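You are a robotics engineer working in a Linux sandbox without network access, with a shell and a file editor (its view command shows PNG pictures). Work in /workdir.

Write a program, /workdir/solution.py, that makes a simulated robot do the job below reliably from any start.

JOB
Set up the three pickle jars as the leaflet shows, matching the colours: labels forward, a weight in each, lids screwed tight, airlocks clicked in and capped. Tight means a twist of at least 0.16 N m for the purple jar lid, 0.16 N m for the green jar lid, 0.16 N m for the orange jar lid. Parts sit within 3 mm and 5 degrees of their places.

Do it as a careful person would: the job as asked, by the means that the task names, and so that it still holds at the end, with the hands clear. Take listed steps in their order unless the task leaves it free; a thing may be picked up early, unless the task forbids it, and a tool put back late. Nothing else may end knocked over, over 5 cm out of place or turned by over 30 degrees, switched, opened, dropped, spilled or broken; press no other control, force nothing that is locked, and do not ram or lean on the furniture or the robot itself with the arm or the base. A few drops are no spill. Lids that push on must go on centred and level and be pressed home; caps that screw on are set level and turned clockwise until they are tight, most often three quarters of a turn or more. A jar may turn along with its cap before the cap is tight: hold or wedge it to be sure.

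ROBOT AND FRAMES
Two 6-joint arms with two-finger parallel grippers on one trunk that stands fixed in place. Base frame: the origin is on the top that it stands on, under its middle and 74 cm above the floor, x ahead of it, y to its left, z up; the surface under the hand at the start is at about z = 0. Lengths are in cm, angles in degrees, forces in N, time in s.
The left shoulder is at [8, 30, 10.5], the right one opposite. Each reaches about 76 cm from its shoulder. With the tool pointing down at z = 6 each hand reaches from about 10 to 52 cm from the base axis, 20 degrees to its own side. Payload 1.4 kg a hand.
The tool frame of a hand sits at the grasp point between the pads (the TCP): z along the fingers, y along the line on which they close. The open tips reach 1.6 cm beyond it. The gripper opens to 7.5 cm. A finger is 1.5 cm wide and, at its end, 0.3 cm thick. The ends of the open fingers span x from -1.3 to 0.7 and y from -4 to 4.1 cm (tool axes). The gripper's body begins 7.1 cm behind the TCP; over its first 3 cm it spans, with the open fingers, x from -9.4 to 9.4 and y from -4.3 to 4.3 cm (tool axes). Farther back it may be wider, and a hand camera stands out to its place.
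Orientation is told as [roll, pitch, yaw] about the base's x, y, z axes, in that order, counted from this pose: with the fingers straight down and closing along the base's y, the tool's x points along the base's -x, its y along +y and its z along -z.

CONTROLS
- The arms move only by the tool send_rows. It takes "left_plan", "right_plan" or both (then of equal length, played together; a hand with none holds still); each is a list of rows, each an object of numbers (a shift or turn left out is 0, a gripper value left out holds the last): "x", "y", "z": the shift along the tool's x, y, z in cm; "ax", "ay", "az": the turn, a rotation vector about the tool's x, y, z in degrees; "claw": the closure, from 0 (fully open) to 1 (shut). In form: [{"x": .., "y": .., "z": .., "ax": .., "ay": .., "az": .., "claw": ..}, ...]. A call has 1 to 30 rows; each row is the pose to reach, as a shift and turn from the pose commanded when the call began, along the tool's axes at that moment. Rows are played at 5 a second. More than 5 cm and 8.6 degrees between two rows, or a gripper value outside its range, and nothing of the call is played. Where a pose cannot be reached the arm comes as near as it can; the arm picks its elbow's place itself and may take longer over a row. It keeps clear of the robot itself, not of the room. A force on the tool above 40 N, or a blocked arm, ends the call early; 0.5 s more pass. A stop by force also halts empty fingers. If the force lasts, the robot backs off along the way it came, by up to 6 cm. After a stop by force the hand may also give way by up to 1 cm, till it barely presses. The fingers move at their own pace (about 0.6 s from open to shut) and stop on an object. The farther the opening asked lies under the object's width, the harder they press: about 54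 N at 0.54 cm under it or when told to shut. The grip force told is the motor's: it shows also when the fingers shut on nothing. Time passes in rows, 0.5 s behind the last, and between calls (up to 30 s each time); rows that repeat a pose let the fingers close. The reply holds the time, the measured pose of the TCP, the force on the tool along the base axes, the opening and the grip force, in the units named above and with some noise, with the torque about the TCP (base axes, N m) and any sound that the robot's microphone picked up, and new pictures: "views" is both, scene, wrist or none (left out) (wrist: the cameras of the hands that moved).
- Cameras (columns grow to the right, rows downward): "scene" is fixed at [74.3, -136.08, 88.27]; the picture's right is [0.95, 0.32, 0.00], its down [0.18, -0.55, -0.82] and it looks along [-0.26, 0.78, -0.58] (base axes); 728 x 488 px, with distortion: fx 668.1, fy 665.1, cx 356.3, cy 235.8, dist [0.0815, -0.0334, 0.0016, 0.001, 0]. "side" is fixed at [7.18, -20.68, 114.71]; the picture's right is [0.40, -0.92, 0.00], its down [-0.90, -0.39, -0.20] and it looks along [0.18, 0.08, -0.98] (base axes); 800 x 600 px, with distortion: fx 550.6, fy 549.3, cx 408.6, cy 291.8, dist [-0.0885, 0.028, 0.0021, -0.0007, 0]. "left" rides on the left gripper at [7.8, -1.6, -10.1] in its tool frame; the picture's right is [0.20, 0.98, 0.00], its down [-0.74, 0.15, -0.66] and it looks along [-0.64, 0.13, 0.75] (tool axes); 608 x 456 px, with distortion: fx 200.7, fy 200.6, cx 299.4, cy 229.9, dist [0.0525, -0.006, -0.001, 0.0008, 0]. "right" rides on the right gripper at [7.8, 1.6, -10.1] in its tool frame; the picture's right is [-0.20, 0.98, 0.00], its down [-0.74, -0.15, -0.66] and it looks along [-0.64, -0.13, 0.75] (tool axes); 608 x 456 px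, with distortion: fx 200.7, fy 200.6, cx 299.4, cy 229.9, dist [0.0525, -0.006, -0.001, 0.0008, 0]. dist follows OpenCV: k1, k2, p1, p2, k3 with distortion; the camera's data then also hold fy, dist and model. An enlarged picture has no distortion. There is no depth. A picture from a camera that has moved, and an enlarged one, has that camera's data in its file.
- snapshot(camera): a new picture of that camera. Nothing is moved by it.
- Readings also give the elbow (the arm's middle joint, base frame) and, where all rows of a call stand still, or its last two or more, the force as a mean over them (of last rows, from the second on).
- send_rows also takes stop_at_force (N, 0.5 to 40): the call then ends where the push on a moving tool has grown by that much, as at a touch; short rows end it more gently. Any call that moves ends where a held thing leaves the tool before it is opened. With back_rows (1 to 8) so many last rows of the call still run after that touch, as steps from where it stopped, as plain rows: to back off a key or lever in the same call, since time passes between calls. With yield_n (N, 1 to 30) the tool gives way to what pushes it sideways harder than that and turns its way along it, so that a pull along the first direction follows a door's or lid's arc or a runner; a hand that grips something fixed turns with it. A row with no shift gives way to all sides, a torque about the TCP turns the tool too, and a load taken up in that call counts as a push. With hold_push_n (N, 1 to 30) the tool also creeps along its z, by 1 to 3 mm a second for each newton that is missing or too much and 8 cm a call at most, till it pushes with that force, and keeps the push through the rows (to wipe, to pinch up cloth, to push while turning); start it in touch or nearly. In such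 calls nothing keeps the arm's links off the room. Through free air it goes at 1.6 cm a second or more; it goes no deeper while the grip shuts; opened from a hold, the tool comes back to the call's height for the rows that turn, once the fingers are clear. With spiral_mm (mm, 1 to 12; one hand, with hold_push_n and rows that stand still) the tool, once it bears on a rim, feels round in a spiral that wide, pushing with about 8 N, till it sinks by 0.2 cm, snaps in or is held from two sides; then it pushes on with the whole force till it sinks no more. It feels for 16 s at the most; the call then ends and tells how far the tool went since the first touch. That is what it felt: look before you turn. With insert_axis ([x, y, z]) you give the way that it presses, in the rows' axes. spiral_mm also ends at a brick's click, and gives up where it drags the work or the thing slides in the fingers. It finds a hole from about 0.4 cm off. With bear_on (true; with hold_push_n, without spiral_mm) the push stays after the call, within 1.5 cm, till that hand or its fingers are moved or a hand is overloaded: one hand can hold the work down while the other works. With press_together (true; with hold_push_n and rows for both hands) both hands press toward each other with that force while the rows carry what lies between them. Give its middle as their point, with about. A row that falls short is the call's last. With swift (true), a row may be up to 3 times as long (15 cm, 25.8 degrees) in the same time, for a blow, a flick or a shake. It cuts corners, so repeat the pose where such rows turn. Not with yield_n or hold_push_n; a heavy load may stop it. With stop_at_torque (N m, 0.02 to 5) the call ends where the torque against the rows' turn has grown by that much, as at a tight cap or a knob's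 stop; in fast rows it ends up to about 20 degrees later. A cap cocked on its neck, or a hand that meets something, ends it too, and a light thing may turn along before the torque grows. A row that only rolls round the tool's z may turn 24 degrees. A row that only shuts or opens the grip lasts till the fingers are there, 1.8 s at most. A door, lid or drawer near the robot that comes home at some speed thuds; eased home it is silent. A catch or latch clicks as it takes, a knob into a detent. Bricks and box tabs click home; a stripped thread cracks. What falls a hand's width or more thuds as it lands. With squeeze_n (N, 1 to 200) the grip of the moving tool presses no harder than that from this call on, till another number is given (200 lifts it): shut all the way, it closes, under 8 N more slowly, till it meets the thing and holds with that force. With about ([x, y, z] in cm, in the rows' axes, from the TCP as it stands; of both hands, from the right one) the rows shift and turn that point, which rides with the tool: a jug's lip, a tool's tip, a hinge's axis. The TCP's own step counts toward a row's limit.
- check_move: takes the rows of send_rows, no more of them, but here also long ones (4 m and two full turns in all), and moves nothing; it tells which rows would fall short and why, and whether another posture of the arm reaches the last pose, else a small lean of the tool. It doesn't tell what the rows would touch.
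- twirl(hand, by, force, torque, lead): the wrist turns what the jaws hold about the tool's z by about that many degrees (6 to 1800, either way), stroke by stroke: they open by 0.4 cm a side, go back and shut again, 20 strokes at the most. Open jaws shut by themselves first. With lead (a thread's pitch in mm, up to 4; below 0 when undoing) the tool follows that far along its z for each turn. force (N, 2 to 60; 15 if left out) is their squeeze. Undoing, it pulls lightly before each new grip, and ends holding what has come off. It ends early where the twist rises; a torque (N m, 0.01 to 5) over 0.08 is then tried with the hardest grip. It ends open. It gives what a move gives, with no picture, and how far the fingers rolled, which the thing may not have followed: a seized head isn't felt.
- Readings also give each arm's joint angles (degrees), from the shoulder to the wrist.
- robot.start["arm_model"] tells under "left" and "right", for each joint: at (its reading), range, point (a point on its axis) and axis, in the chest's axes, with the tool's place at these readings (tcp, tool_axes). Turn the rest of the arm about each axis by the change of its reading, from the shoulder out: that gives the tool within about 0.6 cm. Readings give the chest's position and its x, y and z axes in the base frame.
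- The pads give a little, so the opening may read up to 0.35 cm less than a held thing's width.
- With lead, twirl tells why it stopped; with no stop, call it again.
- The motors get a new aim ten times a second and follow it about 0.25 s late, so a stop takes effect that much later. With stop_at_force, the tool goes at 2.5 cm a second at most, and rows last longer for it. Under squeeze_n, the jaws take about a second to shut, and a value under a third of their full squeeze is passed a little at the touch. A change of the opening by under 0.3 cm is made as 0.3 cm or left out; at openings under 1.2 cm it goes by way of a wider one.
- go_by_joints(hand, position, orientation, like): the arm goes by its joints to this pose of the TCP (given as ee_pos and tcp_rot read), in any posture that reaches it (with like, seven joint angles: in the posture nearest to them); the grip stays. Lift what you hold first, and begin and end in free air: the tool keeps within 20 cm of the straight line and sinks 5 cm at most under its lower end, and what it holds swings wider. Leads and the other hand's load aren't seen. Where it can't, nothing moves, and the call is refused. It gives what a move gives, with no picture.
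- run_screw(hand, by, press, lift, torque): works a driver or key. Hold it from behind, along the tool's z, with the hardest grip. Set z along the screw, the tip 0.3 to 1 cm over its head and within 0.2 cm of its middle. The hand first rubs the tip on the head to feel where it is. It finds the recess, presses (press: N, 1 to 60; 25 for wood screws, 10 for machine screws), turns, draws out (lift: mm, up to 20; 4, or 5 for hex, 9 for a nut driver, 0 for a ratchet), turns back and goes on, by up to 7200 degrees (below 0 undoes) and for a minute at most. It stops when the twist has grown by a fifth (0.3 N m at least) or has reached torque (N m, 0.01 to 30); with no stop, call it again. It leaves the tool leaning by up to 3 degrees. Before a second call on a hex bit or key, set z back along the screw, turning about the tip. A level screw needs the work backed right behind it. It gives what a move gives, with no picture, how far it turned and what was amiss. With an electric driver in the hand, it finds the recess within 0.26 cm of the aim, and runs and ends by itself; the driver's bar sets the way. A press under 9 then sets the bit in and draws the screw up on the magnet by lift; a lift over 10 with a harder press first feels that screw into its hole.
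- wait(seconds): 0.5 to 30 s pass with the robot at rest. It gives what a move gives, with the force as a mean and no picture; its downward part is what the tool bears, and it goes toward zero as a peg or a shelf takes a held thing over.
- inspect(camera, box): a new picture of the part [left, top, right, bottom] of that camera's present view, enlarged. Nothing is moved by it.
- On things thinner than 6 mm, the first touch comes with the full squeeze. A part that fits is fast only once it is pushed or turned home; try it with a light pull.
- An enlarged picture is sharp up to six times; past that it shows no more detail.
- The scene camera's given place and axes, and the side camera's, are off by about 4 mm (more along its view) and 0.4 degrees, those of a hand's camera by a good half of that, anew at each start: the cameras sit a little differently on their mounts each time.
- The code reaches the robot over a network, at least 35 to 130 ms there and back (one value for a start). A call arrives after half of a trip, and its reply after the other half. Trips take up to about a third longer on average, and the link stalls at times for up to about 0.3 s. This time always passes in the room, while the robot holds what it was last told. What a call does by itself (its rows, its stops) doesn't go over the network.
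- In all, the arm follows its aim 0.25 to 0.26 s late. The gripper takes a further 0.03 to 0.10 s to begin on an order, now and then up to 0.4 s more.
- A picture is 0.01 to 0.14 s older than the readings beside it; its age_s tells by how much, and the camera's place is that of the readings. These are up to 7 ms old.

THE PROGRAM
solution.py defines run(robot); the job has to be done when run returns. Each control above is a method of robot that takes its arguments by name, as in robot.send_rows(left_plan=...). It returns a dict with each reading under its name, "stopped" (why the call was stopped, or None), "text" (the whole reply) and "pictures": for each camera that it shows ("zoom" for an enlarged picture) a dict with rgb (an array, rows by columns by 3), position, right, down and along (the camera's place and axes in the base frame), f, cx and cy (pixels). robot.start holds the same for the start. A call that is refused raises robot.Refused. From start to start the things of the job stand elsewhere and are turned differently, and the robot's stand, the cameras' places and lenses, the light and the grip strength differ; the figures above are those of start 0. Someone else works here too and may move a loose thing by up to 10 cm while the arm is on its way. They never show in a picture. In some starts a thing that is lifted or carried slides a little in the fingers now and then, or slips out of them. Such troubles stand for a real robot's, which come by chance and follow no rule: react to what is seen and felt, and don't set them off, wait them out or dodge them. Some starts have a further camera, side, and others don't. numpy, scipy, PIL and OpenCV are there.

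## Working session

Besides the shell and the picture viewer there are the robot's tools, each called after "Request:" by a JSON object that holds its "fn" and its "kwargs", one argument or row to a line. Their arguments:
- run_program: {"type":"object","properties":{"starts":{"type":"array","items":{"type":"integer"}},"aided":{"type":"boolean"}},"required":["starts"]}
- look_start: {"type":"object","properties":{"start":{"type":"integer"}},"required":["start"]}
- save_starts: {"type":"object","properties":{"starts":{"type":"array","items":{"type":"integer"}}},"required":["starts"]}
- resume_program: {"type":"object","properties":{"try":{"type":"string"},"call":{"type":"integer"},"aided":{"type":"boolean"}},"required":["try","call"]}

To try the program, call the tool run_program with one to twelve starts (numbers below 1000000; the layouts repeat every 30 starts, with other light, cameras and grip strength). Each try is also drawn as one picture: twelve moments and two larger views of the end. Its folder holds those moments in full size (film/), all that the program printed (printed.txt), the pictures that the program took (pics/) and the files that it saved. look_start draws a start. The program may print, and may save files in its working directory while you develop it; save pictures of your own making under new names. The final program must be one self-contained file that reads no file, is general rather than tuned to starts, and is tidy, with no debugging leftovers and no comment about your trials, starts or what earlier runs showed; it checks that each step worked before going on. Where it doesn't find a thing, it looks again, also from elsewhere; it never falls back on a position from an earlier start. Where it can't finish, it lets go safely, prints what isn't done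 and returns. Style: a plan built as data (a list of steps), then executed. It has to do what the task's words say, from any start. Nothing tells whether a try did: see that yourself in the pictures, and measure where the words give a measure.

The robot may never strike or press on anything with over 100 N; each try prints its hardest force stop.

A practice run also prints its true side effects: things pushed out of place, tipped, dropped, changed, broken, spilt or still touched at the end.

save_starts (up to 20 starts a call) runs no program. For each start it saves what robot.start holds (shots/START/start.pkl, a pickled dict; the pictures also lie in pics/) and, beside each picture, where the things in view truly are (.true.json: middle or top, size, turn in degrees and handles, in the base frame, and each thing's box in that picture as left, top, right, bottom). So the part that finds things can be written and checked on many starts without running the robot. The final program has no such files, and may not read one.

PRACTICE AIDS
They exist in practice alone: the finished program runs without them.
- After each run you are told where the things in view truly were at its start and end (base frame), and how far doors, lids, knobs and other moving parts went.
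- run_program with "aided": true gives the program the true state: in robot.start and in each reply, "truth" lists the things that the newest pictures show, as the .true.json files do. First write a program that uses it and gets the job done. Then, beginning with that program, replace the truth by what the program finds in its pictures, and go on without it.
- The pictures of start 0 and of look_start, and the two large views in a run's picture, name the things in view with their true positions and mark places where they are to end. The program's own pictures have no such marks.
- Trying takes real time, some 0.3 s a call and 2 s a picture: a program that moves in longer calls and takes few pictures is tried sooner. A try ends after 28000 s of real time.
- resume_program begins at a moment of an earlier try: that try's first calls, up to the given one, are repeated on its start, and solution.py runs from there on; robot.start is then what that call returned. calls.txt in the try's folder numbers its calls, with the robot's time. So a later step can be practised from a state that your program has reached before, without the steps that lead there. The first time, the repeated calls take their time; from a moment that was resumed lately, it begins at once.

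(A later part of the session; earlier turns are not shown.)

```bash
cd /workdir; ls; wc -l src/*; cat dev/build.sh; cat src/g_planning.py
```

```text
dev
pics
runs
shots
solution.py
src
src_028
src_029
src_031
src_035
src_036
src_038
src_039
src_040
start0
   180 src/a_geometry.py
   110 src/b_robot.py
   122 src/c_things.py
   301 src/d_vision.py
   162 src/e_finding.py
   197 src/f_arm.py
   320 src/g_planning.py
   212 src/h_bench.py
   289 src/i_finder.py
   224 src/j_handling.py
   417 src/k_job.py
  2534 total
#!/bin/bash
cd /workdir/src; cat [a-z]_*.py > /workdir/dev/jars.py
# ---------------------------------------------------------------- planning

AZIMUTHS = np.arange(0, 360, 10.0)
REGRASP_COST = 3.0
RISE = {'jar': 7.0, 'weight': 4.5, 'lid': 4.0, 'airlock': 4.5, 'cap': 4.0, 'stand': 4.0}
PLAY = {'jar': 1.9, 'weight': 2.0, 'lid': 1.7, 'airlock': 1.55, 'cap': 1.65, 'stand': 1.8}  # between open fingers
# Tilted more than this, a hand gives way sideways under a push, sees its load edge-on, and has no room in a jar's neck.
FITTING_TILTS = {'weight': (20, 25), 'lid': (10, 30), 'cap': (15, 30)}
# The z at which the fingers take a part that has fallen over: from the side of its top, and of its foot.
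UPSET_GRIP_Z = {'jar': (4.2, 4.2), 'weight': (0.45, 0.45), 'lid': (1.1, 0.6), 'cap': (1.1, 0.3)}
# Where a finger hooks a thing to drag it: how far behind its middle, how high, and how far the tip goes beyond.
HOOKS = {'weight': (0.7, 2.45, 1.0), 'lid': (0.97, 2.4, 1.0), 'airlock': (0.5, 2.9, 1.8), 'cap': (1.88, 1.6, 1.0)}


def grasps(thing):
    """The tool poses that can hold a thing, in the thing's frame, and how little each is liked."""
    if thing.upset:
        tilts, rolls = grid(np.r_[23:162:4], (0, 180)).T
        pads = frame(np.outer(np.where(tilts < 90, *UPSET_GRIP_Z[thing.kind]), Z)) @ facing(180, tilts, rolls)
        return pads @ frame(-Z), np.zeros(len(pads))
    if thing.kind == 'airlock':
        azimuths, tilts, rolls = grid((180,), np.r_[19:162:7], (0, 180)).T
    else:
        sides = {'jar': (0, 90, 180, 270), 'stand': (0, 180)}.get(thing.kind, (0,))
        azimuths, tilts, rolls = grid(sides, np.r_[{'jar': 10, 'weight': 5}.get(thing.kind, -20):46:5, 48, 51], (0,)).T
    liking = 0.025 * np.abs(tilts - {'jar': 20, 'weight': 25, 'airlock': 70}.get(thing.kind, 15))
    pads = frame(thing.shape.grip_z * Z) @ facing(azimuths, tilts, rolls)
    if thing.kind == 'airlock':
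        azimuths, rolls = grid(np.r_[135:226:15], (-90, 90)).T
        pads = np.concatenate([pads, frame(thing.shape.middle * Z) @ facing(azimuths, 90, rolls)])
        liking = np.r_[liking, 5 + 0.025 * np.abs(azimuths - 180)]
    return pads @ frame(-Z), liking


def width_for(thing, grasp):
    """A thing's width between the pads. These may also hold an airlock from end to end, and a weight by its disc."""
    endwise, by_disc = np.abs(grasp[..., 2, 1]) > 0.7, (thing.kind == 'weight') & (place(grasp @ frame(Z))[..., 2] < 1)
    return np.select([endwise, by_disc], [2 * thing.shape.middle, 3.8], thing.shape.grip_width)


def opening_for(thing, grasp):
    return np.minimum(width_for(thing, grasp) + PLAY[thing.kind], FULLY_OPEN)


def fitting_costs(thing):
    """The extra cost of each grasp for fitting a part. In the hand, a jar is measured by its label."""
    holds, _ = grasps(thing)
    if thing.kind in FITTING_TILTS:
        tilts = np.degrees(np.arcsin(holds[:, 0, 2]))
        return 0.4 * np.abs(tilts - np.clip(tilts, *FITTING_TILTS[thing.kind]))
    return 12 * (holds[:, 1, 0] > -0.3) * (thing.kind == 'jar')


def likenesses(thing, pose):
    """The pose and those that look the same."""
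    if thing.kind in ('jar', 'stand'):
        return pose[None]
    if not 45 < lean(pose) < 135:
        return pose @ spin(Z, AZIMUTHS)
    return pose @ spin(Z, bearing(pose[2, :2]) + np.arange(-24, 25, 6))


def resting(thing, spots, yaws, tilt=None):
    """The poses, by spot and yaw, of a thing that leans so (by default: about as now) with its middle over the spots."""
    if tilt is None:
        tilt = min(thing.shape.tilts, key=lambda tilt: abs(tilt - lean(thing.pose)))
    return frame(np.pad(spots, ((0, 0), (0, 1)))[:, None], np.outer(yaws, Z)) @ stance(thing.kind, tilt)


def as_balls(points):
    return np.concatenate([points, np.zeros(points.shape[:-1] + (1,))], -1)


def room_round(thing, poses, solids):
    return clearance(as_balls(apply(poses, thing.points(np.eye(4)))), solids)


def hardship(arm, tools, opening, solids, least=0.35, easy=2.0):
    """How awkward each tool pose is: 0 with room all round, infinite out of reach or nearer than least to anything."""
    stack = tools.reshape(-1, 4, 4)
    if not len(stack):
        return np.zeros(0)
    joints = arm.calibration.joints(arm.hand, stack)
    room = np.minimum(joints - JOINT_LOW, JOINT_HIGH - joints).min(-1)
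    cost = np.where(room > min(14 * least, 5), 1.5 * ramp(room, 15, 0) + np.abs(joints[:, 4:]) @ [0.005, 0.003], np.inf)
    for shunned in arm.shunned:
        cost += 2 * (norm(place(stack) - place(shunned)) < 8) * ramp(norm(stack[:, :3, :3] - shunned[:3, :3]).max(1), 0.5, 0)
    able = np.flatnonzero(np.isfinite(cost))
    for some in np.array_split(able, 1 + len(able) // 400) if len(able) else ():
        gap = least_gap(arm, stack[some], joints[some], opening, solids, None, easy)
        cost[some] += np.where(gap < least, np.inf, 4 * ramp(gap, easy, 0) ** 2)
    return cost.reshape(tools.shape[:-2])


def least_gap(arm, tools, joints, opening, solids, load, enough):
    """The gap that arm, hand and load leave. The fingertips may come closer to the table than the rest."""
    own = hand_balls(arm.hand, opening)
    hand = carried(tools, own if load is None else np.vstack([own, as_balls(load)]))
    balls = np.concatenate([hand, arm_balls(arm.hand, joints)], 1)
    over_table = balls[..., 2] - balls[..., 3]
    over_table[:, np.flatnonzero(own[:, 2] > 0)] *= 3
    from_upper_arm = apply(np.linalg.inv(links(arm.hand, joints)[0]), hand[..., :3])
    from_upper_arm[..., 2] -= np.clip(from_upper_arm[..., 2], 0, UPPER_ARM)
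    return np.min([clearance(balls, solids, enough), over_table.min(1),
                   (norm(from_upper_arm) - hand[..., 3] - 4.5).min(1)], 0)


def grasp_costs(arm, thing, poses, solids):
    """How awkward it is to come down on a thing at each of these poses with each grasp."""
    holds, liking = grasps(thing)
    tools = poses[:, None] @ holds
    cost = np.zeros(tools.shape[:2]) + liking + (0 if arm.calibrated else 1.5)
    openings = opening_for(thing, holds)
    for share, opening in itertools.product((0, 1, 0.5), np.unique(openings)):
        able = np.isfinite(cost) & (openings == opening)
        raised = moved(tools[able], share * RISE[thing.kind] * Z)
        cost[able] += hardship(arm, raised, opening, solids) * (1 if share == 0 else 0.3)
    return cost


def placing_costs(arm, thing, poses, solids):
    """The same for bringing the thing there, which takes room for the thing itself."""
    room = room_round(thing, poses, solids)
    return grasp_costs(arm, thing, poses, solids) + np.where(room < 0.3, np.inf, 3 * ramp(room, 3.5, 0))[:, None]


def taking_cost(thing, solids):
    return min(grasp_costs(arm, thing, likenesses(thing, thing.pose), solids[arm]).min() for arm in solids)


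def onward_costs(thing, rests, parking, ending):
    """For each resting pose, the cost of going on from it or from one that looks the same."""
    onward = np.min([(parking[arm] + ending[arm].min(0)).min(1) for arm in parking], 0).reshape(rests.shape[:2])
    if thing.kind in ROUND and abs(thing.pose[2, 2]) > 0.9:
        onward[:] = onward.min(1, keepdims=True)
    return onward.ravel()


@dataclass
class Move:
    """Taking a thing up at one pose and bringing it to another."""
    arm: Arm
    start: np.ndarray
    grasp: np.ndarray
    end: np.ndarray
    cost: float  # of this move and of those that have to follow
    final: bool

    @property
    def tools(self):
        return np.array([self.start, self.end]) @ self.grasp


def cheapest_move(thing, goals, extras, rests, solids):
    """The first move of the easiest way to one of the goals, by way of up to two resting poses; or None.

    There are extra costs by goal and grasp, and each arm has its own solids.
    """
    holds, _ = grasps(thing)
    starts = likenesses(thing, thing.pose)
    taking = {arm: grasp_costs(arm, thing, starts, solids[arm]) for arm in solids}
    if not any(np.isfinite(costs).any() for costs in taking.values()):
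        return None

    def best(ends, costs, final):
        totals = {arm: taking[arm].min(0) + costs[arm].min(0) for arm in solids}
        arm = min(solids, key=lambda arm: totals[arm].min())
        hold = totals[arm].argmin()
        return Move(arm, starts[taking[arm][:, hold].argmin()], holds[hold], ends[costs[arm][:, hold].argmin()],
                    totals[arm][hold], final)

    ending = {arm: placing_costs(arm, thing, goals, solids[arm]) + extras for arm in solids}
    move = best(goals, ending, True)
    least = sum(min(costs.min() for costs in both.values()) for both in (taking, ending))
    if move.cost > least + REGRASP_COST and len(rests):
        parking = {arm: placing_costs(arm, thing, rests.reshape(-1, 4, 4), solids[arm]) for arm in solids}
        for _ in range(2):
            onward = onward_costs(thing, rests, parking, ending) + REGRASP_COST
            ending = {arm: parking[arm] + onward[:, None] for arm in solids}
            move = min(move, best(rests.reshape(-1, 4, 4), ending, False), key=lambda move: move.cost)
    return move if np.isfinite(move.cost) else None


@dataclass
class Drag:
    """Pulling a thing along the table with the back of a shut finger."""
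    arm: Arm
    hook: np.ndarray  # the tool's pose, counted from the spot under the thing's middle
    pull: np.ndarray  # the finger's way in one stroke
    gain: np.ndarray  # the thing's way in one stroke
    tools: np.ndarray  # on the thing, raised over it, and along the stroke
    cost: float


def hooks(thing, heading):
    """Tool poses that hook a thing's far edge or bear on its top, counted from the spot under its middle.

    With them come their costs, and the finger's and the thing's way in one stroke.
    """
    behind, height, beyond = HOOKS[thing.kind]
    out = spin(Z, heading)[:3, 0]
    contact, pull, gain = behind * out, -4 * out, -3.3 * out
    if thing.kind == 'airlock':
        axis = unit(thing.pose[:3, 2] * [1, 1, 0])
        if abs(axis @ out) > 0.85:
            contact, beyond = axis * (3.35 if axis @ out > 0 else -1.05), 1.0
        else:
            contact, pull, gain = contact + axis, -3 * out, -1.7 * unit(out - axis * (axis @ out))
    tilts, rolls, hooked = grid((50, 56, 62, 66, 70, 73), (-90, 90), (1, 0)).T
    offsets = np.outer(np.sign(rolls) * (0.3 + 0.115 * beyond * hooked), Y) + np.outer(beyond * hooked - 1.6, Z)
    tools = frame(np.outer(hooked, contact) + height * Z) @ facing(heading, tilts, rolls) @ frame(offsets)
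    return tools, 0.03 * tilts + 8 * (1 - hooked), pull, gain


def cheapest_drag(thing, solids):
    """The first stroke of the easiest drag toward a place where the thing can be taken up; or None."""
    if thing.kind not in HOOKS or thing.upset or np.isfinite(taking_cost(thing, solids)):
        return None
    drags, spot = [], thing.middle * [1, 1, 0]
    for arm, turn in itertools.product(solids, range(-60, 61, 10)):
        way = spot - BASES[arm.hand]
        choices, costs, pull, gain = hooks(thing, bearing(way) + turn)
        tools = moved(choices[:, None], spot + 0.4 * Z + np.outer((0, 0, 0.5, 1), pull))
        tools[:, 1] = turned(tools[:, 1], np.degrees(3.1) * np.cross(way, Z) / norm(way) ** 2, BASES[arm.hand])
        raised = [solid.at(frame(1.8 * Z)) for solid in solids[arm]]  # the stretched arm sags
        costs += hardship(arm, tools, 0, raised, least=0.2) @ [1, 0.3, 0.15, 0.15]
        if np.isfinite(costs.min()):
            poses = moved(thing.pose, np.outer(np.arange(1, 9), gain))
            free = np.minimum.accumulate(room_round(thing, poses, solids[arm])) > 0.3
            taking = [grasp_costs(arm, thing, likenesses(thing, pose), solids[arm]).min() for pose in poses[free]]
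            nearer = norm(way) - norm(way + gain)
            onward = np.min(taking + np.arange(len(taking)), initial=30 - 3 * nearer if free[0] and nearer > 0.5 else np.inf)
            drags.append(Drag(arm, choices[costs.argmin()], pull, gain, tools[costs.argmin()], costs.min() + onward))
    return min((drag for drag in drags if np.isfinite(drag.cost)), key=lambda drag: drag.cost, default=None)


def within_limits(arm, tools):
    """The poses, or those near them that the arm can take."""
    joints = np.clip(arm.calibration.joints(arm.hand, tools, JOINT_LOW[2] + 3), JOINT_LOW + 3, JOINT_HIGH - 3)
    return arm.calibration.tool(arm.hand, forward(arm.hand, joints))


def sweep(arm, start, end, parts):
    """Poses between two, swinging round the arm's base and about the vertical, so that a load stays upright."""
    ends = moved(np.array([start, end]), -BASES[arm.hand])
    headings = bearing(place(ends))
    ends = spin(-Z, headings) @ ends
    twists = wrapped(bearing(ends[:, :3, 1]) - 90)
    first, last = spin(-Z, twists) @ frame(-place(ends)) @ ends
    share = np.c_[1 - parts, parts]
    tools = frame(share @ place(ends), np.outer(share @ twists, Z)) @ first @ frame(turn=np.outer(parts, between(first, last)[3:]))
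    return moved(spin(Z, share @ headings) @ tools, BASES[arm.hand])


def leg(arm, start, end):
    """Poses from one to another: in a sweep if there is a load and the joints allow, else straight by the joints."""
    first, last = backward(arm.hand, start), backward(arm.hand, end)
    count = math.ceil(max(np.abs(last - first).max() / 5, norm(place(end) - place(start)) / 2, 1))
    for _ in range(2):
        parts = np.linspace(0, 1, count + 1)
        tools = forward(arm.hand, np.linspace(first, last, count + 1))
        if arm.held:
            swept = sweep(arm, start, end, parts)
            joints = arm.calibration.joints(arm.hand, swept[1:-1])
            if ((joints > JOINT_LOW + 2) & (joints < JOINT_HIGH - 2)).all() and (np.abs(np.diff(joints, axis=0)) < 20).all():
                tools = swept
        steps = between(tools[:-1], tools[1:])
        count = math.ceil(count * max(norm(steps[:, :3]).max() / 2.8, norm(steps[:, 3:]).max() / 7, 1))
    return tools[1:]


def route(arm, goal, solids, random):
    """The best of several ways from where the tool is to a goal, or None."""
    start = arm.tool
    load = arm.held.points(arm.hold) if arm.held else None

    def gaps(tools):
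        return least_gap(arm, tools, backward(arm.hand, tools), arm.opening, solids, load, 3.0)

    def rate(*stops):
        """By how much a way through these poses comes too near to anything, its cost, and its poses."""
        tools = np.concatenate([leg(arm, *pair) for pair in zip(stops, stops[1:])])
        gap = gaps(tools)
        if gap.min() < min(0.8, end_gaps.min() - 0.2) or (gap < 0).sum() > 2:
            return np.inf, np.inf, tools
        cost = 0.03 * len(tools) + 0.5 * (ramp(gap, 3, 0) ** 2).sum()
        if arm.held:
            leaning = lean(tools @ arm.hold).max() - lean(ends @ arm.hold).max()
            cost += 0.1 * place(tools)[:, 2].max() + 0.05 * leaning
            if arm.held.kind == 'jar' and leaning > 12:
                return np.inf, np.inf, tools
        wanted = np.minimum(1.5, (end_gaps + 0.25 * norm(place(tools)[:, None] - place(ends))).min(1) - 0.15)
        return np.maximum(wanted - gap, 0).sum(), cost, tools

    def above(tool, z):
        return within_limits(arm, moved(tool, max(0, z - place(tool)[2]) * Z))

    def beside(tool):
        tilted = tool @ spin(Y, 0 if arm.held and arm.held.kind == 'jar' else random.normal(0, 8))
        return within_limits(arm, moved(swung(tilted, random.normal(0, 15)), random.normal(3 * Z, random.uniform(2, 8))))

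    ends = np.array([start, goal])
    end_gaps, height = gaps(ends), place(ends)[:, 2].max()
    ways = [rate(start, goal)] + [rate(start, above(start, height + more), above(goal, height + more), goal)
                                  for more in (0.5, 3, 6, 10, 15, 22)]
    trees = [[[start]], [[goal]]]  # the clear ways that have been found from either end
    for count in range(600):
        if min(way[0] for way in ways) <= 0.01 * count:
            break
        own, others = trees[count % 2], trees[1 - count % 2]
        path = own[random.integers(len(own))]
        path = path + [beside(path[-1])]
        if rate(*path[-2:])[0] < 0.1 + 0.005 * count:
            own.append(path)
            stops = path + others[random.integers(len(others))][::-1]
            ways.append(rate(*(stops[::-1] if count % 2 else stops)))
    _, cost, tools = min(ways, key=lambda way: 10 * way[0] + way[1])
    return tools if np.isfinite(cost) else None
```

```bash
cd /workdir; cat src/f_arm.py
```

```text
# ---------------------------------------------------------------- driving an arm

GENTLE = 9.0  # the force at which a careful move stops
LIGHT = 6.0  # a squeeze under which the pads give way before a jar tips


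def rows_to(start, aims):
    return [dict(zip(('x', 'y', 'z', 'ax', 'ay', 'az'), map(float, row))) for row in between(start, np.array(aims))]


def read_pose(reply, hand):
    pose = frame(reply[f'{hand}_ee_pos'])
    pose[:3, :3] = Rotation.from_euler('xyz', reply[f'{hand}_tcp_rot'], degrees=True).as_matrix()
    return pose @ FINGERS_DOWN


def white_balance(rgb):
    """Channel gains that make the picture's pale parts neutral."""
    pixels = rgb[::3, ::3].reshape(-1, 3) + 1.0
    pixels = pixels[(pixels.max(1) > 60) & (pixels.max(1) < 235)]
    gains = np.ones(3)
    for spread in (0.3, 0.15, 0.08):
        even = pixels * gains
        pale = even[np.ptp(even, axis=1) < spread * even.max(1)]
        if len(pale) > 100:
            gains /= np.median(pale / pale.mean(1, keepdims=True), 0)
    return gains


def zoom_box(view, points, margin=8):
    """The part of a picture, with the picture's proportions, that holds these points."""
    pixels = np.clip(view.pixel(points), 0, view.size)
    share = np.clip(((np.ptp(pixels, axis=0) + 2 * margin) / view.size).max(), 0.17, 1)
    corner = np.clip((pixels.min(0) + pixels.max(0) - share * view.size) / 2, 0, (1 - share) * view.size)
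    return [int(value) for value in (*corner, *(corner + share * view.size))]


class FixedCamera:
    def __init__(self, robot, name):
        self.robot, self.name = robot, name
        self.picture = robot.start['pictures'][name]
        self.balance = white_balance(self.picture['rgb'])
        self.pose = camera_pose(self.picture)

    def look(self, points=None):
        """A view; if points are given, enlarged to their part of the picture."""
        if points is None:
            picture = self.robot.snapshot(camera=self.name)['pictures'][self.name]
        else:
            box = zoom_box(View(self.picture, self.pose, self.balance), points)
            picture = self.robot.inspect(camera=self.name, box=box)['pictures']['zoom']
        return View(picture, self.pose, self.balance)


class Arm:
    """One arm. Its methods take and give true tool poses; its reading is what the motors tell."""

    def __init__(self, robot, hand, calibration):
        self.robot, self.hand, self.calibration = robot, hand, calibration
        self.take(robot.start)
        self.picture = robot.start['pictures'][hand]
        self.balance = white_balance(self.picture['rgb'])
        calibration.mounts[hand] = np.linalg.inv(self.reading) @ camera_pose(self.picture)
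        self.held = None
        self.hold = self.first_hold = None  # the held thing's pose in the tool frame: now, and when it was gripped
        self.calibrated = False
        self.snaps = 0  # how many have been heard
        self.shunned = []  # tool poses from which something has gone wrong

    def take(self, reply):
        self.reading = read_pose(reply, self.hand)
        self.opening = reply[f'{self.hand}_grip_width']
        self.force = np.array(reply[f'{self.hand}_contact_force'])
        self.gripping = reply[f'{self.hand}_finger_force'] > 3

    @property
    def tool(self):
        return self.calibration.tool(self.hand, self.reading)

    @property
    def joints(self):
        return backward(self.hand, self.reading)

    @property
    def camera(self):
        return self.calibration.camera(self.hand, self.reading)

    @property
    def load(self):
        """The pose of the held thing."""
        return self.tool @ self.hold

    def pushing(self, force):
        """Options that keep a push straight down through a call."""
        return {'hold_push_n': force, 'insert_axis': (-self.reading[2, :3]).tolist()}

    def send(self, rows, **options):
        """Play rows. Returns why they were stopped, or None."""
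        reply = self.robot.send_rows(**{f'{self.hand}_plan': rows}, **options)
        self.take(reply)
        self.snaps += 'snap' in reply['text'].partition('heard:')[2].partition('\n')[0]
        return reply['stopped'] or ('a pose is out of reach' if 'out of reach' in reply['text'] else None)

    def follow(self, tools, **options):
        """Go through these poses. Returns why the arm stopped short, or None."""
        joints = self.calibration.joints(self.hand, tools, JOINT_LOW[2] + 3)
        aims = forward(self.hand, np.clip(joints, 1.5 - JOINT_HIGH, JOINT_HIGH - 1.5))
        stopped = None
        while len(aims) and not stopped:
            aims = np.concatenate([line(*pair, 4, 8) for pair in zip([self.reading, *aims], aims)])
            stopped = self.send(rows_to(self.reading, aims[:30]), **options)
            aims = aims[30:]
        return stopped

    def move(self, tool, step=1.0, **options):
        return self.follow(line(self.tool, tool, step), **options)

    def settle(self, tool, tolerance):
        """Go gently to a pose close by, and correct until the readings agree with it."""
        stops = 0
        for _ in range(7):
            way, off = between(self.tool, tool), place(tool) - place(self.tool)
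            if stops == 3 or norm(off[:2]) < tolerance and abs(off[2]) < max(tolerance, 0.15) and norm(way[3:]) < 1:
                break
            share = max(0.5, 1 - 0.12 / max(norm(off), 0.01))
            stops += bool(self.move(self.tool @ frame(share * way[:3], way[3:]), 0.5, stop_at_force=GENTLE))
            self.check_load()
        if norm(place(tool) - place(self.tool)) > tolerance + 0.3:
            raise Trouble(f'the {self.hand} hand is held back')

    def press(self, force):
        self.send([{}] * 6, **self.pushing(force))

    def bear_down(self, most):
        """Press straight down, ever harder, until there is a snap or the force is most; then ease off."""
        start, joints, snaps = self.reading, self.joints, self.snaps
        aim = start
        for force in np.arange(4, 1.8 * most, 2.5):
            aim, before = strained(self.hand, joints, -force * Z), aim
            if self.send(rows_to(before, [aim] * 3)):
                return
            if self.snaps > snaps or self.force[2] > most:
                break
        self.send(rows_to(aim, line(aim, start, 0.3, 1.0)[-30:]))

    def withdraw(self, way):
        """Move off by a shift, also after a push that has left the arm strained."""
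        goal = moved(self.tool, way)
        if not self.move(goal) and norm(place(self.tool) - place(goal)) > 0.4:
            self.move(goal)

    def set_opening(self, width):
        if abs(self.opening - width) > 0.15:
            rows = [{'claw': float(np.clip(1 - width / FULLY_OPEN, 0, 1))}] * 2
            self.send(rows, **({'squeeze_n': 40} if width < self.opening else {}))

    def squeeze(self, force):
        self.send([{'claw': 1.0}] * 3, squeeze_n=force)

    def release(self, width):
        """Open from a slack grip, so that a tipped jar settles softly: a jolt would shift the weight in it."""
        self.squeeze(1)
        self.set_opening(width)

    def grip(self, thing, squeeze, width=None):
        """Shut the fingers, and check that they stop at the thing's width."""
        self.send([{'claw': 1.0}] * 5, squeeze_n=squeeze)
        if abs(self.opening + 0.1 - (width or thing.shape.grip_width)) > 0.4:
            raise Trouble(f'the fingers did not close on the {thing}')

    @property
    def has_lost_load(self):
        return self.held is not None and self.opening < 0.6 * self.held.shape.grip_width

    def check_load(self):
        if self.has_lost_load:
            raise Slipped(f'the {self.held} has slipped out of the fingers')

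    def look(self, points=None):
        """A view from the hand's camera; if points are given, enlarged to their part of the picture."""
        if points is None:
            picture = self.robot.snapshot(camera=self.hand)['pictures'][self.hand]
        else:
            whole = View(self.picture, self.camera, self.balance)
            picture = self.robot.inspect(camera=self.hand, box=zoom_box(whole, points))['pictures']['zoom']
        self.reading = camera_pose(picture) @ np.linalg.inv(self.calibration.mounts[self.hand])
        return View(picture, self.camera, self.balance)

    def screens(self):
        """Convex point sets that make up the arm."""
        upper, fore, wrist, _ = links(self.hand, backward(self.hand, self.tool))
        hand = (*finger_points(self.opening), grid((-9.8, 0.5), (-4.4, 4.4), (-7.2, -9.3)), rings((3, -9), (3, -19)) - 4.4 * X)
        return [apply(self.tool, points) for points in hand] + [
            apply(wrist, grid((-9, 3), (-3, 3), (-2, 10))), apply(fore, rings((3.5, -3), (3.5, FOREARM + 3))),
            apply(upper, rings((4, -3), (4, UPPER_ARM + 3))), BASES[self.hand] + rings((5, -10.5), (5, 3))]
```

```bash
cd /workdir; cat src/b_robot.py src/c_things.py src/h_bench.py
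```

```text
# ---------------------------------------------------------------- the robot's build

SHOULDER, UPPER_ARM, FOREARM, WRIST, HAND, TCP_OFFSET, ELBOW_BEND = 2.0, 26.4, 25.22, 7.4, 16.62, 4.4, 13.78
BASES = {'left': np.array([6, 30, 10.5]), 'right': np.array([6, -30, 10.5])}
JOINT_LOW = np.array([-148, -40, ELBOW_BEND + 15, -88, -80, -118])  # a straighter elbow makes the arm sway
JOINT_HIGH = np.array([148, 118, 175, 88, 80, 118])
JOINT_GIVE = np.array([0.15, 0.15, 0.2, 4.8, 4.4, 4.4])  # degrees per N m
FULLY_OPEN = 7.5
FINGERS_DOWN = spin(Y, 180)

# Balls (x, y, z, radius) that cover upper arm, forearm and wrist, each in its link's frame.
LINK_BALLS = [np.array([(0, 0, z, 4.5) for z in (16, 21)] + [(0, 0, UPPER_ARM, 5.5)]),
              np.array([(0, 0, z, 3.8) for z in (6, 11, 16, 21, FOREARM)]),
              np.array([(-4, 0, 3, 3.6), (-6, 0, WRIST, 3.7), (-2, 0, WRIST, 3.6)])]
# The same for the gripper's motor, rails, camera stalk and camera, in the tool frame.
BODY_BALLS = np.array([(-4.4, 0, z, 3.2) for z in (-11, -14, -17)] + [(-8.4, 0, -10.3, 2.0)]
                      + [(x, y, -8.2, 1.1) for x in (-8.9, -6, -3.2, -0.4) for y in (-3.5, -1.2, 1.2, 3.5)]
                      + [(x, 0, -12, 1.0) for x in (0, 2, 4, 6)])
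CAMERA_BALLS = {'left': (8.6, -1.7, -11, 1.7), 'right': (8.6, 1.7, -11, 1.7)}
# Cuts through a finger: z, the x of its sloped edge, its thickness. Its straight edge is at x = 0.7.
FINGER_CUTS = np.array([(1.6, -0.75, 0.3), (0.6, -1.7, 0.4), (-0.4, -2.6, 0.55), (-1.4, -3.5, 0.65),
                        (-2.6, -4.6, 1.1), (-3.8, -5.7, 1.6), (-4.8, -7.8, 2.0), (-5.9, -9.8, 2.4),
                        (-7.2, -9.8, 2.4)])


def facing(azimuth, tilt, roll=0):
    """The tool's orientation with level pads and the fingers tilted from straight down toward an azimuth."""
    return spin(Z, azimuth) @ spin(-Y, tilt) @ FINGERS_DOWN @ spin(Z, roll)


def links(hand, joints):
    """The poses of upper arm, forearm, wrist and tool."""
    q = np.moveaxis(joints, -1, 0)[..., None]
    upper = frame(BASES[hand], q[0] * Z) @ frame(SHOULDER * X, q[1] * Y)
    fore = upper @ frame(UPPER_ARM * Z, (q[2] - ELBOW_BEND) * Y)
    wrist = fore @ frame(FOREARM * Z, (q[3] + ELBOW_BEND) * Y)
    tool = wrist @ frame(WRIST * Z, q[4] * X) @ spin(Z, q[5][..., 0]) @ frame([TCP_OFFSET, 0, HAND])
    return upper, fore, wrist, tool


def forward(hand, joints):
    return links(hand, joints)[-1]


def backward(hand, tool, straightest=ELBOW_BEND):
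    """The joint angles for a tool pose; a pose that is too far is drawn in toward the shoulder."""
    centre = place(tool) - tool[..., :3, :3] @ [TCP_OFFSET, 0, HAND] - BASES[hand]
    heading = bearing(centre)
    axes = spin(-Z, heading) @ tool
    side = np.arcsin(np.clip(-axes[..., 1, 2], -1, 1))
    pitch = np.arctan2(axes[..., 0, 2], axes[..., 2, 2]) % (2 * np.pi)
    roll = np.arctan2(axes[..., 1, 0], axes[..., 1, 1])
    out = norm(centre[..., :2]) - SHOULDER - WRIST * np.sin(pitch)
    up = centre[..., 2] - WRIST * np.cos(pitch)
    stretch = (out ** 2 + up ** 2 - UPPER_ARM ** 2 - FOREARM ** 2) / (2 * UPPER_ARM * FOREARM)
    bend = np.arccos(np.clip(stretch, -1, math.cos(math.radians(straightest - ELBOW_BEND))))
    shoulder = np.arctan2(out, up) - np.arctan2(FOREARM * np.sin(bend), UPPER_ARM + FOREARM * np.cos(bend))
    joints = np.degrees(np.stack([np.radians(heading), shoulder, bend, pitch - shoulder - bend, side, roll], -1))
    return joints + [0, 0, ELBOW_BEND, -ELBOW_BEND, 0, 0]


def strained(hand, joints, force):
    """The pose to command so that the soft joints stay where they are while the fingertips exert a force."""
    tips = place(forward(hand, joints + np.vstack([np.zeros(6), 1e-3 * np.eye(6)])) @ frame(Z))
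    levers = (tips[1:] - tips[0]) / math.radians(1e-3) / 100
    return forward(hand, joints + JOINT_GIVE * (levers @ force))


def finger_points(opening):
    """Points on the two fingers, in the tool frame."""
    one = np.array([(x, opening / 2 + y, z) for z, edge, thick in FINGER_CUTS
                    for x, y in ((0.7, 0), (0.7, thick), (edge, 0), (edge, thick), (edge / 2, thick))])
    return one, one * [1, -1, 1]


def hand_balls(hand, opening):
    fingers = np.vstack(finger_points(opening))
    return np.vstack([np.c_[fingers, np.zeros(len(fingers))], BODY_BALLS, CAMERA_BALLS[hand]])


def carried(pose, balls):
    points = apply(pose, balls[:, :3])
    return np.concatenate([points, np.broadcast_to(balls[:, 3:], points.shape[:-1] + (1,))], -1)


def arm_balls(hand, joints):
    return np.concatenate([carried(*pair) for pair in zip(links(hand, joints), LINK_BALLS)], -2)


# The mast, which leans back, and the arms' pedestals with their plates.
ROBOT_SOLIDS = [drum(4.8, 0, 6), drum(3.2, 0, 90), drum(2.2, 0, 62).at(frame(6 * Z, -18 * Y))] + [
    solid.at(frame(base * [1, 1, 0])) for base in BASES.values() for solid in (drum(5.2, 0, 14), block(3.8, 10.2, 0, 1.2))]


def joint_errors(joints, errors):
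    """How far the joints truly stand from their readings: an offset each, and a sag under the arm's weight."""
    q = np.radians(np.moveaxis(joints, -1, 0))
    pitch = q[1] + q[2] + q[3]
    hand = np.sin(pitch) * (0.6 + 0.4 * np.cos(q[4]))
    elbow = np.sin(q[1] + q[2] - math.radians(ELBOW_BEND)) + 0.3 * hand
    none = np.zeros_like(pitch)
    loads = np.stack([none, np.sin(q[1]) + 0.6 * elbow - 1, elbow - 1, hand, np.cos(pitch) * np.sin(q[4]),
                      np.sin(pitch) * np.sin(q[5])], -1)
    return errors[..., :6] + errors[..., 6:12] * loads


# The spread of these errors, and of the shift and turn of the hand's camera on its mount.
ERROR_SPREAD = [0.7, 0.7, 0.9, 2.8, 2.8, 2.8] + [0.01, 0.5, 0.8, 1.2, 0.8, 0.6] + [0.28] * 3 + [0.25] * 3


# ---------------------------------------------------------------- the things

COLOURS = ('purple', 'green', 'orange')
PARTS = ('jar', 'weight', 'lid', 'airlock', 'cap')
ROUND = ('weight', 'lid', 'cap')
POCKETS = (-10.0, 0.0, 10.0)
POCKET_FLOOR, RACK_TOP = 0.8, 2.5


def rings(*cuts):
    """Points on circles (radius, z) about the z axis."""
    around = np.linspace(0, 2 * np.pi, 48, endpoint=False)
    return np.vstack([np.c_[r * np.cos(around), r * np.sin(around), np.full(48, z)] for r, z in cuts])


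def slab(xs, ys, zs):
    """Points along the long edges of a box."""
    return grid(np.linspace(*xs, 16), ys, zs)


def rounded_square(half, rounding, zs):
    return np.vstack([rings(*((rounding, z) for z in zs)) + corner
                      for corner in grid((-1, 1), (-1, 1), (0,)) * (half - rounding)])


@dataclass
class Shape:
    """A kind of thing. Its origin is the middle of its foot (an airlock's tip), with z up when it is fitted."""
    solids: list  # what it fills
    pieces: list  # convex pieces whose outlines show in a picture: (points, how the inside looks)
    middle: float = 0.0  # z of its middle
    grip_z: float = 0.0  # z at which the fingers take it
    grip_width: float = 0.0
    seat: float = 0.0  # z of its origin over the table when it is fitted
    entry: float = 0.0  # how far above its seat it begins to go in
    period: float = 1.0  # the least turn about z after which its outline is the same
    tilts: tuple = (0,)  # the leans at which it can rest on the table, the usual one first


LABEL = grid((-1.85, 1.85), (-2.8,), (3.22, 4.96))  # the white field on a jar's front
FACES = spin(Z, np.arange(0, 360, 90))
BOARD = frame([0, -9.5, 0], [-29, 0, 0])
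SHAPES = {
    'jar': Shape([block(2.8, 2.8, 0, 7.2, 0.5), drum(2.8, 0, 7.2), drum(2.55, 7.2, 9.4)],
                 [(rounded_square(2.6, 0.7, (0.3, 6.35)), 'pickles'), (rounded_square(2.8, 0.75, (0, 6.8)), 'glass'),
                  (rings((2.5, 7.6), (2.5, 9.4)), 'glass'), *((label, 'label') for label in apply(FACES, LABEL))],
                 4.0, 4.8, 5.6, POCKET_FLOOR, 1.7, period=90, tilts=(0, 90)),
    'weight': Shape([drum(1.9, 0, 0.9), drum(0.8, 0.9, 2.45)],
                    [(rings((1.75, 0), (1.9, 0.15), (1.9, 0.75), (1.75, 0.9)), 'pale'),
                     (rings((0.78, 2.0), (0.8, 2.2), (0.62, 2.45)), 'knob')],
                    1.0, 2.0, 1.6, 7.2, 3.0, tilts=(0, 127)),
    'lid': Shape([drum(2.95, 0, 1.8), drum(1.0, 1.8, 2.4)],
                 [(rings((2.94, 0), (2.95, 1.83)), 'paint'), (rings((2.95, 1.83)), 'top'),
                  (rings((0.99, 1.83), (0.97, 2.4)), 'dark'), (rings((2.62, 0)), 'cavity')],
                 1.2, 1.35, 5.8, 8.8, 1.4, tilts=(0, 90, 180)),
    'airlock': Shape([drum(0.45, 0, 0.9), drum(0.9, 0.9, 1.7), drum(1.5, 1.7, 6.7)],
                     [(rings((0.28, 0), (0.42, 0.35), (0.42, 0.72)), 'plastic'), (rings((0.78, 0.9), (0.78, 1.5)), 'plastic'),
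                      (rings((0.78, 1.5), (1.48, 2.3), (1.48, 3.1)), 'plastic'), (rings((0.8, 3.1), (0.8, 5.4)), 'plastic'),
                      (rings((1.48, 4.55), (1.48, 4.7)), 'thin plastic'), (rings((1.48, 3.1), (1.48, 6.7)), 'glass')],
                     3.35, 4.2, 2.96, 10.3, 0.9, tilts=(90,)),
    'cap': Shape([drum(1.9, 0, 1.6)],
                 [(rings((1.88, 0), (1.88, 1.5), (1.8, 1.6)), 'pale'), (rings((1.82, 1.58)), 'bright'),
                  (rings((1.6, 0)), 'cavity')], 0.8, 1.35, 3.76, 15.7, 1.3, tilts=(0, 90, 180)),
    'rack': Shape([block(15, 4.5, 0, RACK_TOP), block(17.5, 1.3, 0, 0.3), block(16.8, 0.5, 0, 0.5)],
                  [(slab((-15, 15), (side * 2.9, side * 4.5), (0, RACK_TOP)), 'wood') for side in (-1, 1)]
                  + [(slab((-14.8, 14.8), (-3, 3), (0, RACK_TOP)), 'wood')]
                  + [(slab((x - 3.08, x + 3.08), (-3.08, 3.08), (RACK_TOP,)), 'hollow') for x in POCKETS],
                  1.2, period=180),
    'stand': Shape([block(9.5, 2.2, 0, 1.8), *(drum(2.2, 0, 1.8).at(frame(x * X)) for x in range(-6, 7, 3))],
                   [(slab((-9.5, 9.5), (-2.2, 2.2), (0, 1.8)), 'wood')], 0.9, 1.35, 4.4, period=180),
    'leaflet': Shape([Solid(BOARD @ frame([0, 5, 15]), np.array([21, 5, 15.5]))],
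                     [(apply(BOARD, slab((-21, 21), (0,), (0, 30.4))), 'bright')], 13.0, period=360),
}


@dataclass(eq=False)
class Thing:
    kind: str
    colour: str
    pose: np.ndarray
    pocket: str = None  # the colour of the jar that it has been fitted to
    labels: np.ndarray = field(default_factory=lambda: np.zeros(4))  # the evidence for a label on each of a jar's faces
    turned: float = 0.0  # how far a lid has been screwed on
    clicked: bool = False

    def __str__(self):
        return f'{self.colour or ""} {self.kind}'.strip()

    @property
    def shape(self):
        return SHAPES[self.kind]

    @property
    def middle(self):
        return place(self.pose) + self.shape.middle * self.pose[:3, 2]

    @property
    def loose(self):
        return self.kind in (*PARTS, 'stand') and not self.pocket

    @property
    def upset(self):
        return self.kind != 'airlock' and lean(self.pose) > 60

    def solids(self, pose=None):
        return [solid.at(self.pose if pose is None else pose) for solid in self.shape.solids]

    def points(self, pose=None):
        return np.vstack([solid.points() for solid in self.solids(pose)])


def stance(kind, tilt):
    """The pose of a thing that leans so on the table, with its middle over the origin."""
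    shape = SHAPES[kind]
    pose = spin(Y, -tilt) @ frame(-shape.middle * Z)
    return moved(pose, -min(apply(pose, points)[:, 2].min() for points, _ in shape.pieces) * Z)


def solids_of(things):
    return [solid for thing in things for solid in thing.solids()]


# ---------------------------------------------------------------- the work top: what is where, and getting about

PARKING = 20
# The quality of a fit from which a thing counts as seen where it is expected.
SEEN = {'jar': 0.33, 'weight': 0.5, 'lid': 0.42, 'airlock': 0.3, 'cap': 0.45, 'rack': 0.45, 'stand': 0.55, 'leaflet': 0.6}

# Convex point sets that make up the robot's mast: foot, strut, neck and head.
MAST = [rings((4.6, 0), (4.6, 5), (3.2, 9)), np.vstack([rings((1.7, 6)), rings((1.9, 54)) - 15.7 * X]),
        np.vstack([rings((2, 54)) - 15.7 * X, rings((2, 64)) - 13 * X]), grid((-13.5, -8.5), (-5.5, 5.5), (62.5, 68))]


def parked(hand, outward):
    """The tool's pose with the arm drawn in and turned so far away from the other."""
    return forward(hand, np.array([outward if hand == 'left' else -outward, -20, 100, 75, 0, 0.0]))


def fence_round(points, margin):
    """Walls at a margin round points of the table."""
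    corners = cv2.convexHull(np.float32(points[:, :2]))
    corners = np.pad(cv2.approxPolyDP(corners, 3, True)[:, 0], ((0, 0), (0, 1)))
    return [block(200, 20, 0, 100).at(frame(corner, bearing(onward - corner) * Z) @ frame(-(20 + margin) * Y))
            for corner, onward in zip(corners, np.roll(corners, -1, 0))]


class Bench:
    def __init__(self, robot):
        self.robot = robot
        self.calibration = Calibration({})
        self.arms = {hand: Arm(robot, hand, self.calibration) for hand in BASES}
        self.things = []
        self.walls = []
        self.unseen = []  # solids that stand in for things not found yet
        self.random = np.random.default_rng(0)

    def find(self, kind, colour=None):
        return [thing for thing in self.things if thing.kind == kind and colour in (None, thing.colour)]

    def besides(self, *things):
        return [other for other in self.things if other not in things]

    def other(self, arm):
        return next(other for other in self.arms.values() if other is not arm)

    def arm_for(self, point):
        """The arm that best takes a look at a point."""
        return min(self.arms.values(), key=lambda arm: norm(point - BASES[arm.hand]) + 25 * (not arm.calibrated))

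    def fence_in(self):
        """The room's walls are not measured: the arms stay over the part of the table in use, and before the leaflet's back."""
        middles = np.array([thing.middle for thing in self.things])
        rack, (leaflet,) = self.calibration.rack(), self.find('leaflet')
        rack = rack @ spin(Z, 180 * (to_local(rack, leaflet.middle)[1] < 0))
        known, depth = [middles], to_local(rack, middles)[:, 1].max() + 11
        for hand, base in BASES.items():
            tools = np.array([read_pose(self.robot.start, hand), parked(hand, PARKING)])
            known += [base + rings((9, 0)), *(place(tool) + rings((5, 0)) for tool in tools)]
            balls = np.vstack([*arm_balls(hand, backward(hand, tools)), *carried(tools, hand_balls(hand, FULLY_OPEN))])
            depth = max(depth, (to_local(rack, balls[:, :3])[:, 1] + balls[:, 3]).max() + 0.5)
        self.walls = [*fence_round(np.vstack(known), 13), block(200, 20, 0, 100).at(rack @ frame((depth + 20) * Y))]

    def solids(self, arm, things=None):
        """All that an arm has to keep clear of: as it is now, or among the given things with the other arm parked."""
        other = self.other(arm)
        tool = other.tool if things is None else parked(other.hand, PARKING)
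        balls = np.vstack([arm_balls(other.hand, backward(other.hand, tool)), carried(tool, np.array([(-1, 0, -8, 11.0)])),
                           (*BASES[other.hand], 8.2)])
        return (ROBOT_SOLIDS + self.walls + self.unseen + [drum(radius, -radius, radius).at(frame(middle)) for *middle, radius in balls]
                + solids_of(self.besides(arm.held) if things is None else things))

    def travel(self, arm, goal):
        way = route(arm, goal, self.solids(arm), self.random)
        if way is None:
            arm.shunned.append(goal)
            raise Trouble(f'the {arm.hand} arm has no clear way')
        stopped = arm.follow(way)
        arm.check_load()
        for tolerance in (0.3, 1.0):
            if not stopped and tolerance < norm(place(arm.tool) - place(goal)) < 3:
                stopped = arm.move(goal)
        if stopped or norm(place(arm.tool) - place(goal)) > 1.5:
            arm.shunned.append(goal)
            raise Trouble(f'the {arm.hand} arm did not get there: {stopped}')

    def rise(self, arm):
        """Lift the tool over all that stands near it."""
        near = [thing.points() for thing in self.besides(arm.held) if thing.kind in PARTS and norm(thing.middle - place(arm.tool)) < 15]
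        height = max([9.6] + [points[:, 2].max() for points in near]) + 3 + 5 * (arm.held is not None) - place(arm.tool)[2]
        if height > 0:
            arm.follow(within_limits(arm, line(arm.tool, moved(arm.tool, height * Z))))

    def park(self, arm, outward=PARKING):
        if norm(place(arm.tool) - place(parked(arm.hand, outward))) > 3:
            self.travel(arm, parked(arm.hand, outward))

    def engage(self, arm):
        """Get an arm ready for work: the other one out of the way, and its own errors known."""
        self.park(self.other(arm))
        if not arm.calibrated:
            self.calibrate(arm)

    def viewpoint(self, arm, point, distance, azimuth, tilt):
        """A tool pose with a clear view of a point, about so far ahead of the fingers and pointing about so."""
        heading = bearing(point - BASES[arm.hand])
        azimuths, tilts, distances = grid(heading + np.arange(-120, 121, 15), np.arange(-10, 71, 10),
                                          distance * np.array([1, 0.7, 1.4, 2])).T
        tools = frame(point) @ facing(azimuths, tilts) @ frame(-distances[:, None] * Z)
        solids = self.solids(arm)
        least = 1.5 if arm.calibrated else 3.5
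        cost = hardship(arm, tools, arm.opening, solids, least=least, easy=least + 1.5)
        cost += np.abs(wrapped(azimuths - azimuth)) / 25 + np.abs(tilts - tilt) / 15 + 2 * np.abs(np.log(distances / distance))
        able = np.flatnonzero(np.isfinite(cost))
        if not len(able):
            raise Trouble(f'the {arm.hand} arm cannot get a view of it')
        eyes = place(tools[able] @ self.calibration.mounts[arm.hand])
        rays = point + np.linspace(0.05, 1, 20)[:, None] * (eyes[:, None] - point)
        others = [solid for solid in solids if solid.distance(point) > 1.0]
        cost[able] += 5 * ramp(clearance(np.pad(rays, ((0, 0), (0, 0), (0, 1))), others), 2, 0)
        return tools[cost.argmin()]

    def face(self, arm, point, distance, azimuth=None, tilt=30):
        """Bring an arm's camera to a view of a point, by default from the side of the arm's base."""
        azimuth = bearing(point - BASES[arm.hand]) if azimuth is None else azimuth
        self.travel(arm, self.viewpoint(arm, point, distance, azimuth, tilt))

    def screens(self, thing):
        """All that may hide a thing."""
        screens = MAST + [screen for arm in self.arms.values() for screen in arm.screens()]
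        for arm in self.arms.values():
            if arm.held:
                arm.held.pose = arm.load
        for other in self.besides(thing):
            below = thing.pocket and other.pocket == thing.pocket and other.shape.seat < thing.shape.seat
            if not below and (other.kind not in ('rack', 'stand') or thing.kind == 'stand'):
                points = other.points()
                if other.kind == 'leaflet':
                    points = points[points[:, 2] > 4]
                screens.append(np.maximum(points, [-np.inf, -np.inf, RACK_TOP]) if other.pocket else points)
        return screens

    def view(self, eye, thing, points=None):
        """A view of a thing from an arm or a fixed camera; if points are given, enlarged to their part of the picture."""
        view = eye.look(points)
        view.screens = self.screens(thing)
        return view

    def sight_rack(self, arm):
        """The rack's pose as the arm has to aim at it from here, or None; each sighting improves the calibration."""
        rack, = self.find('rack')
        view = self.view(arm, rack)
        local = self.calibration.learn(arm.hand, arm.reading, view, rack)
        rack.pose = self.calibration.rack()
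        return local

    def calibrate(self, arm):
        """Look at the rack with the wrist in many postures."""
        rack, = self.find('rack')
        sightings = 0
        for along, distance, azimuth, tilt in ((0, 20, 0, 35), (0, 16, -60, 25), (-6, 12, -90, 45), (6, 12, -20, 55),
                                               (-5, 12, 0, 10), (6, 12, 50, 45), (0, 16, 90, 25), (0, 14, 20, 20)):
            point = place(rack.pose @ frame([along, 0, 2]))
            self.face(arm, point, distance, bearing(point - BASES[arm.hand]) + azimuth, tilt)
            sightings += self.sight_rack(arm) is not None
        if sightings < 4:
            raise Trouble(f'the {arm.hand} hand camera does not make out the rack')
        arm.calibrated = True

    def measure(self, eye, thing, doubt=1.0):
        """Measure a thing that lies within a few times doubt of where it was. Returns its pose as it is seen, or None."""
        middle, points = thing.middle, thing.points()
        view = self.view(eye, thing, points + 1.5 * doubt * np.sign(points - middle))
        turns = doubt * np.linspace(-36, 36, 7) if thing.shape.period > 1 or 30 < lean(thing.pose) < 150 else np.zeros(1)
        poses = spread(turned(thing.pose, np.outer(turns, Z), middle), grid(*2 * [doubt * np.linspace(-2.5, 2.5, 15)], (0,)))
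        found = best_of([fit_resting(view, thing, thing.pose, doubt), locate(view, thing, poses, 3, 0.8 * doubt)])
        if found.quality < SEEN[thing.kind] or found.in_sight < 0.25:
            return None
        if thing.kind == 'jar':
            note_labels(view, thing, found)
        if not thing.pocket:
            thing.pose = found.pose
            thing.pose = moved(found.pose, (middle - thing.middle) * Z)
        return found.pose

    def find_cocked(self, arm, thing):
        """The pose of a part that has caught at a slant on its seat, or None."""
        points = thing.points()
        tilts, ways = grid((12, 24, 36), np.arange(0, 360, 30)).T
        poses = turned(thing.pose, tilts[:, None] * spin(Z, ways)[:, :3, 0], place(thing.pose))
        poses = spread(poses, grid(*2 * [np.linspace(-1.2, 1.2, 7)], (-0.4, 0.2, 0.8)))
        found = locate(self.view(arm, thing, points + 2 * np.sign(points - thing.middle)), thing, poses, 8, 0.8)
        return found.pose if found and found.quality > SEEN[thing.kind] + 0.08 and found.in_sight > 0.45 else None

    def measure_held(self, arm):
        """Measure how the held part sits in the fingers. True if it is seen there."""
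        arm.check_load()
        thing = arm.held
        thing.pose = arm.load
        if thing.kind not in PARTS:
            return False
        view = arm.look(thing.points() + np.sign(thing.points() - thing.middle))
        view.screens = arm.screens()[:4]
        found = fit_held(view, thing, arm.tool, arm.hold, arm.first_hold)
        if found.quality < SEEN[thing.kind]:
            return False
        hold = np.linalg.inv(arm.tool) @ found.pose
        if thing.kind == 'jar':
            note_labels(view, thing, found)
            if max(found.by_piece[-4:]) < 0.5 and (found.quality < 0.55 or slide(arm.hold, hold)[0] < 0.8):
                return False
        thing.pose, arm.hold = found.pose, hold
        return True
```

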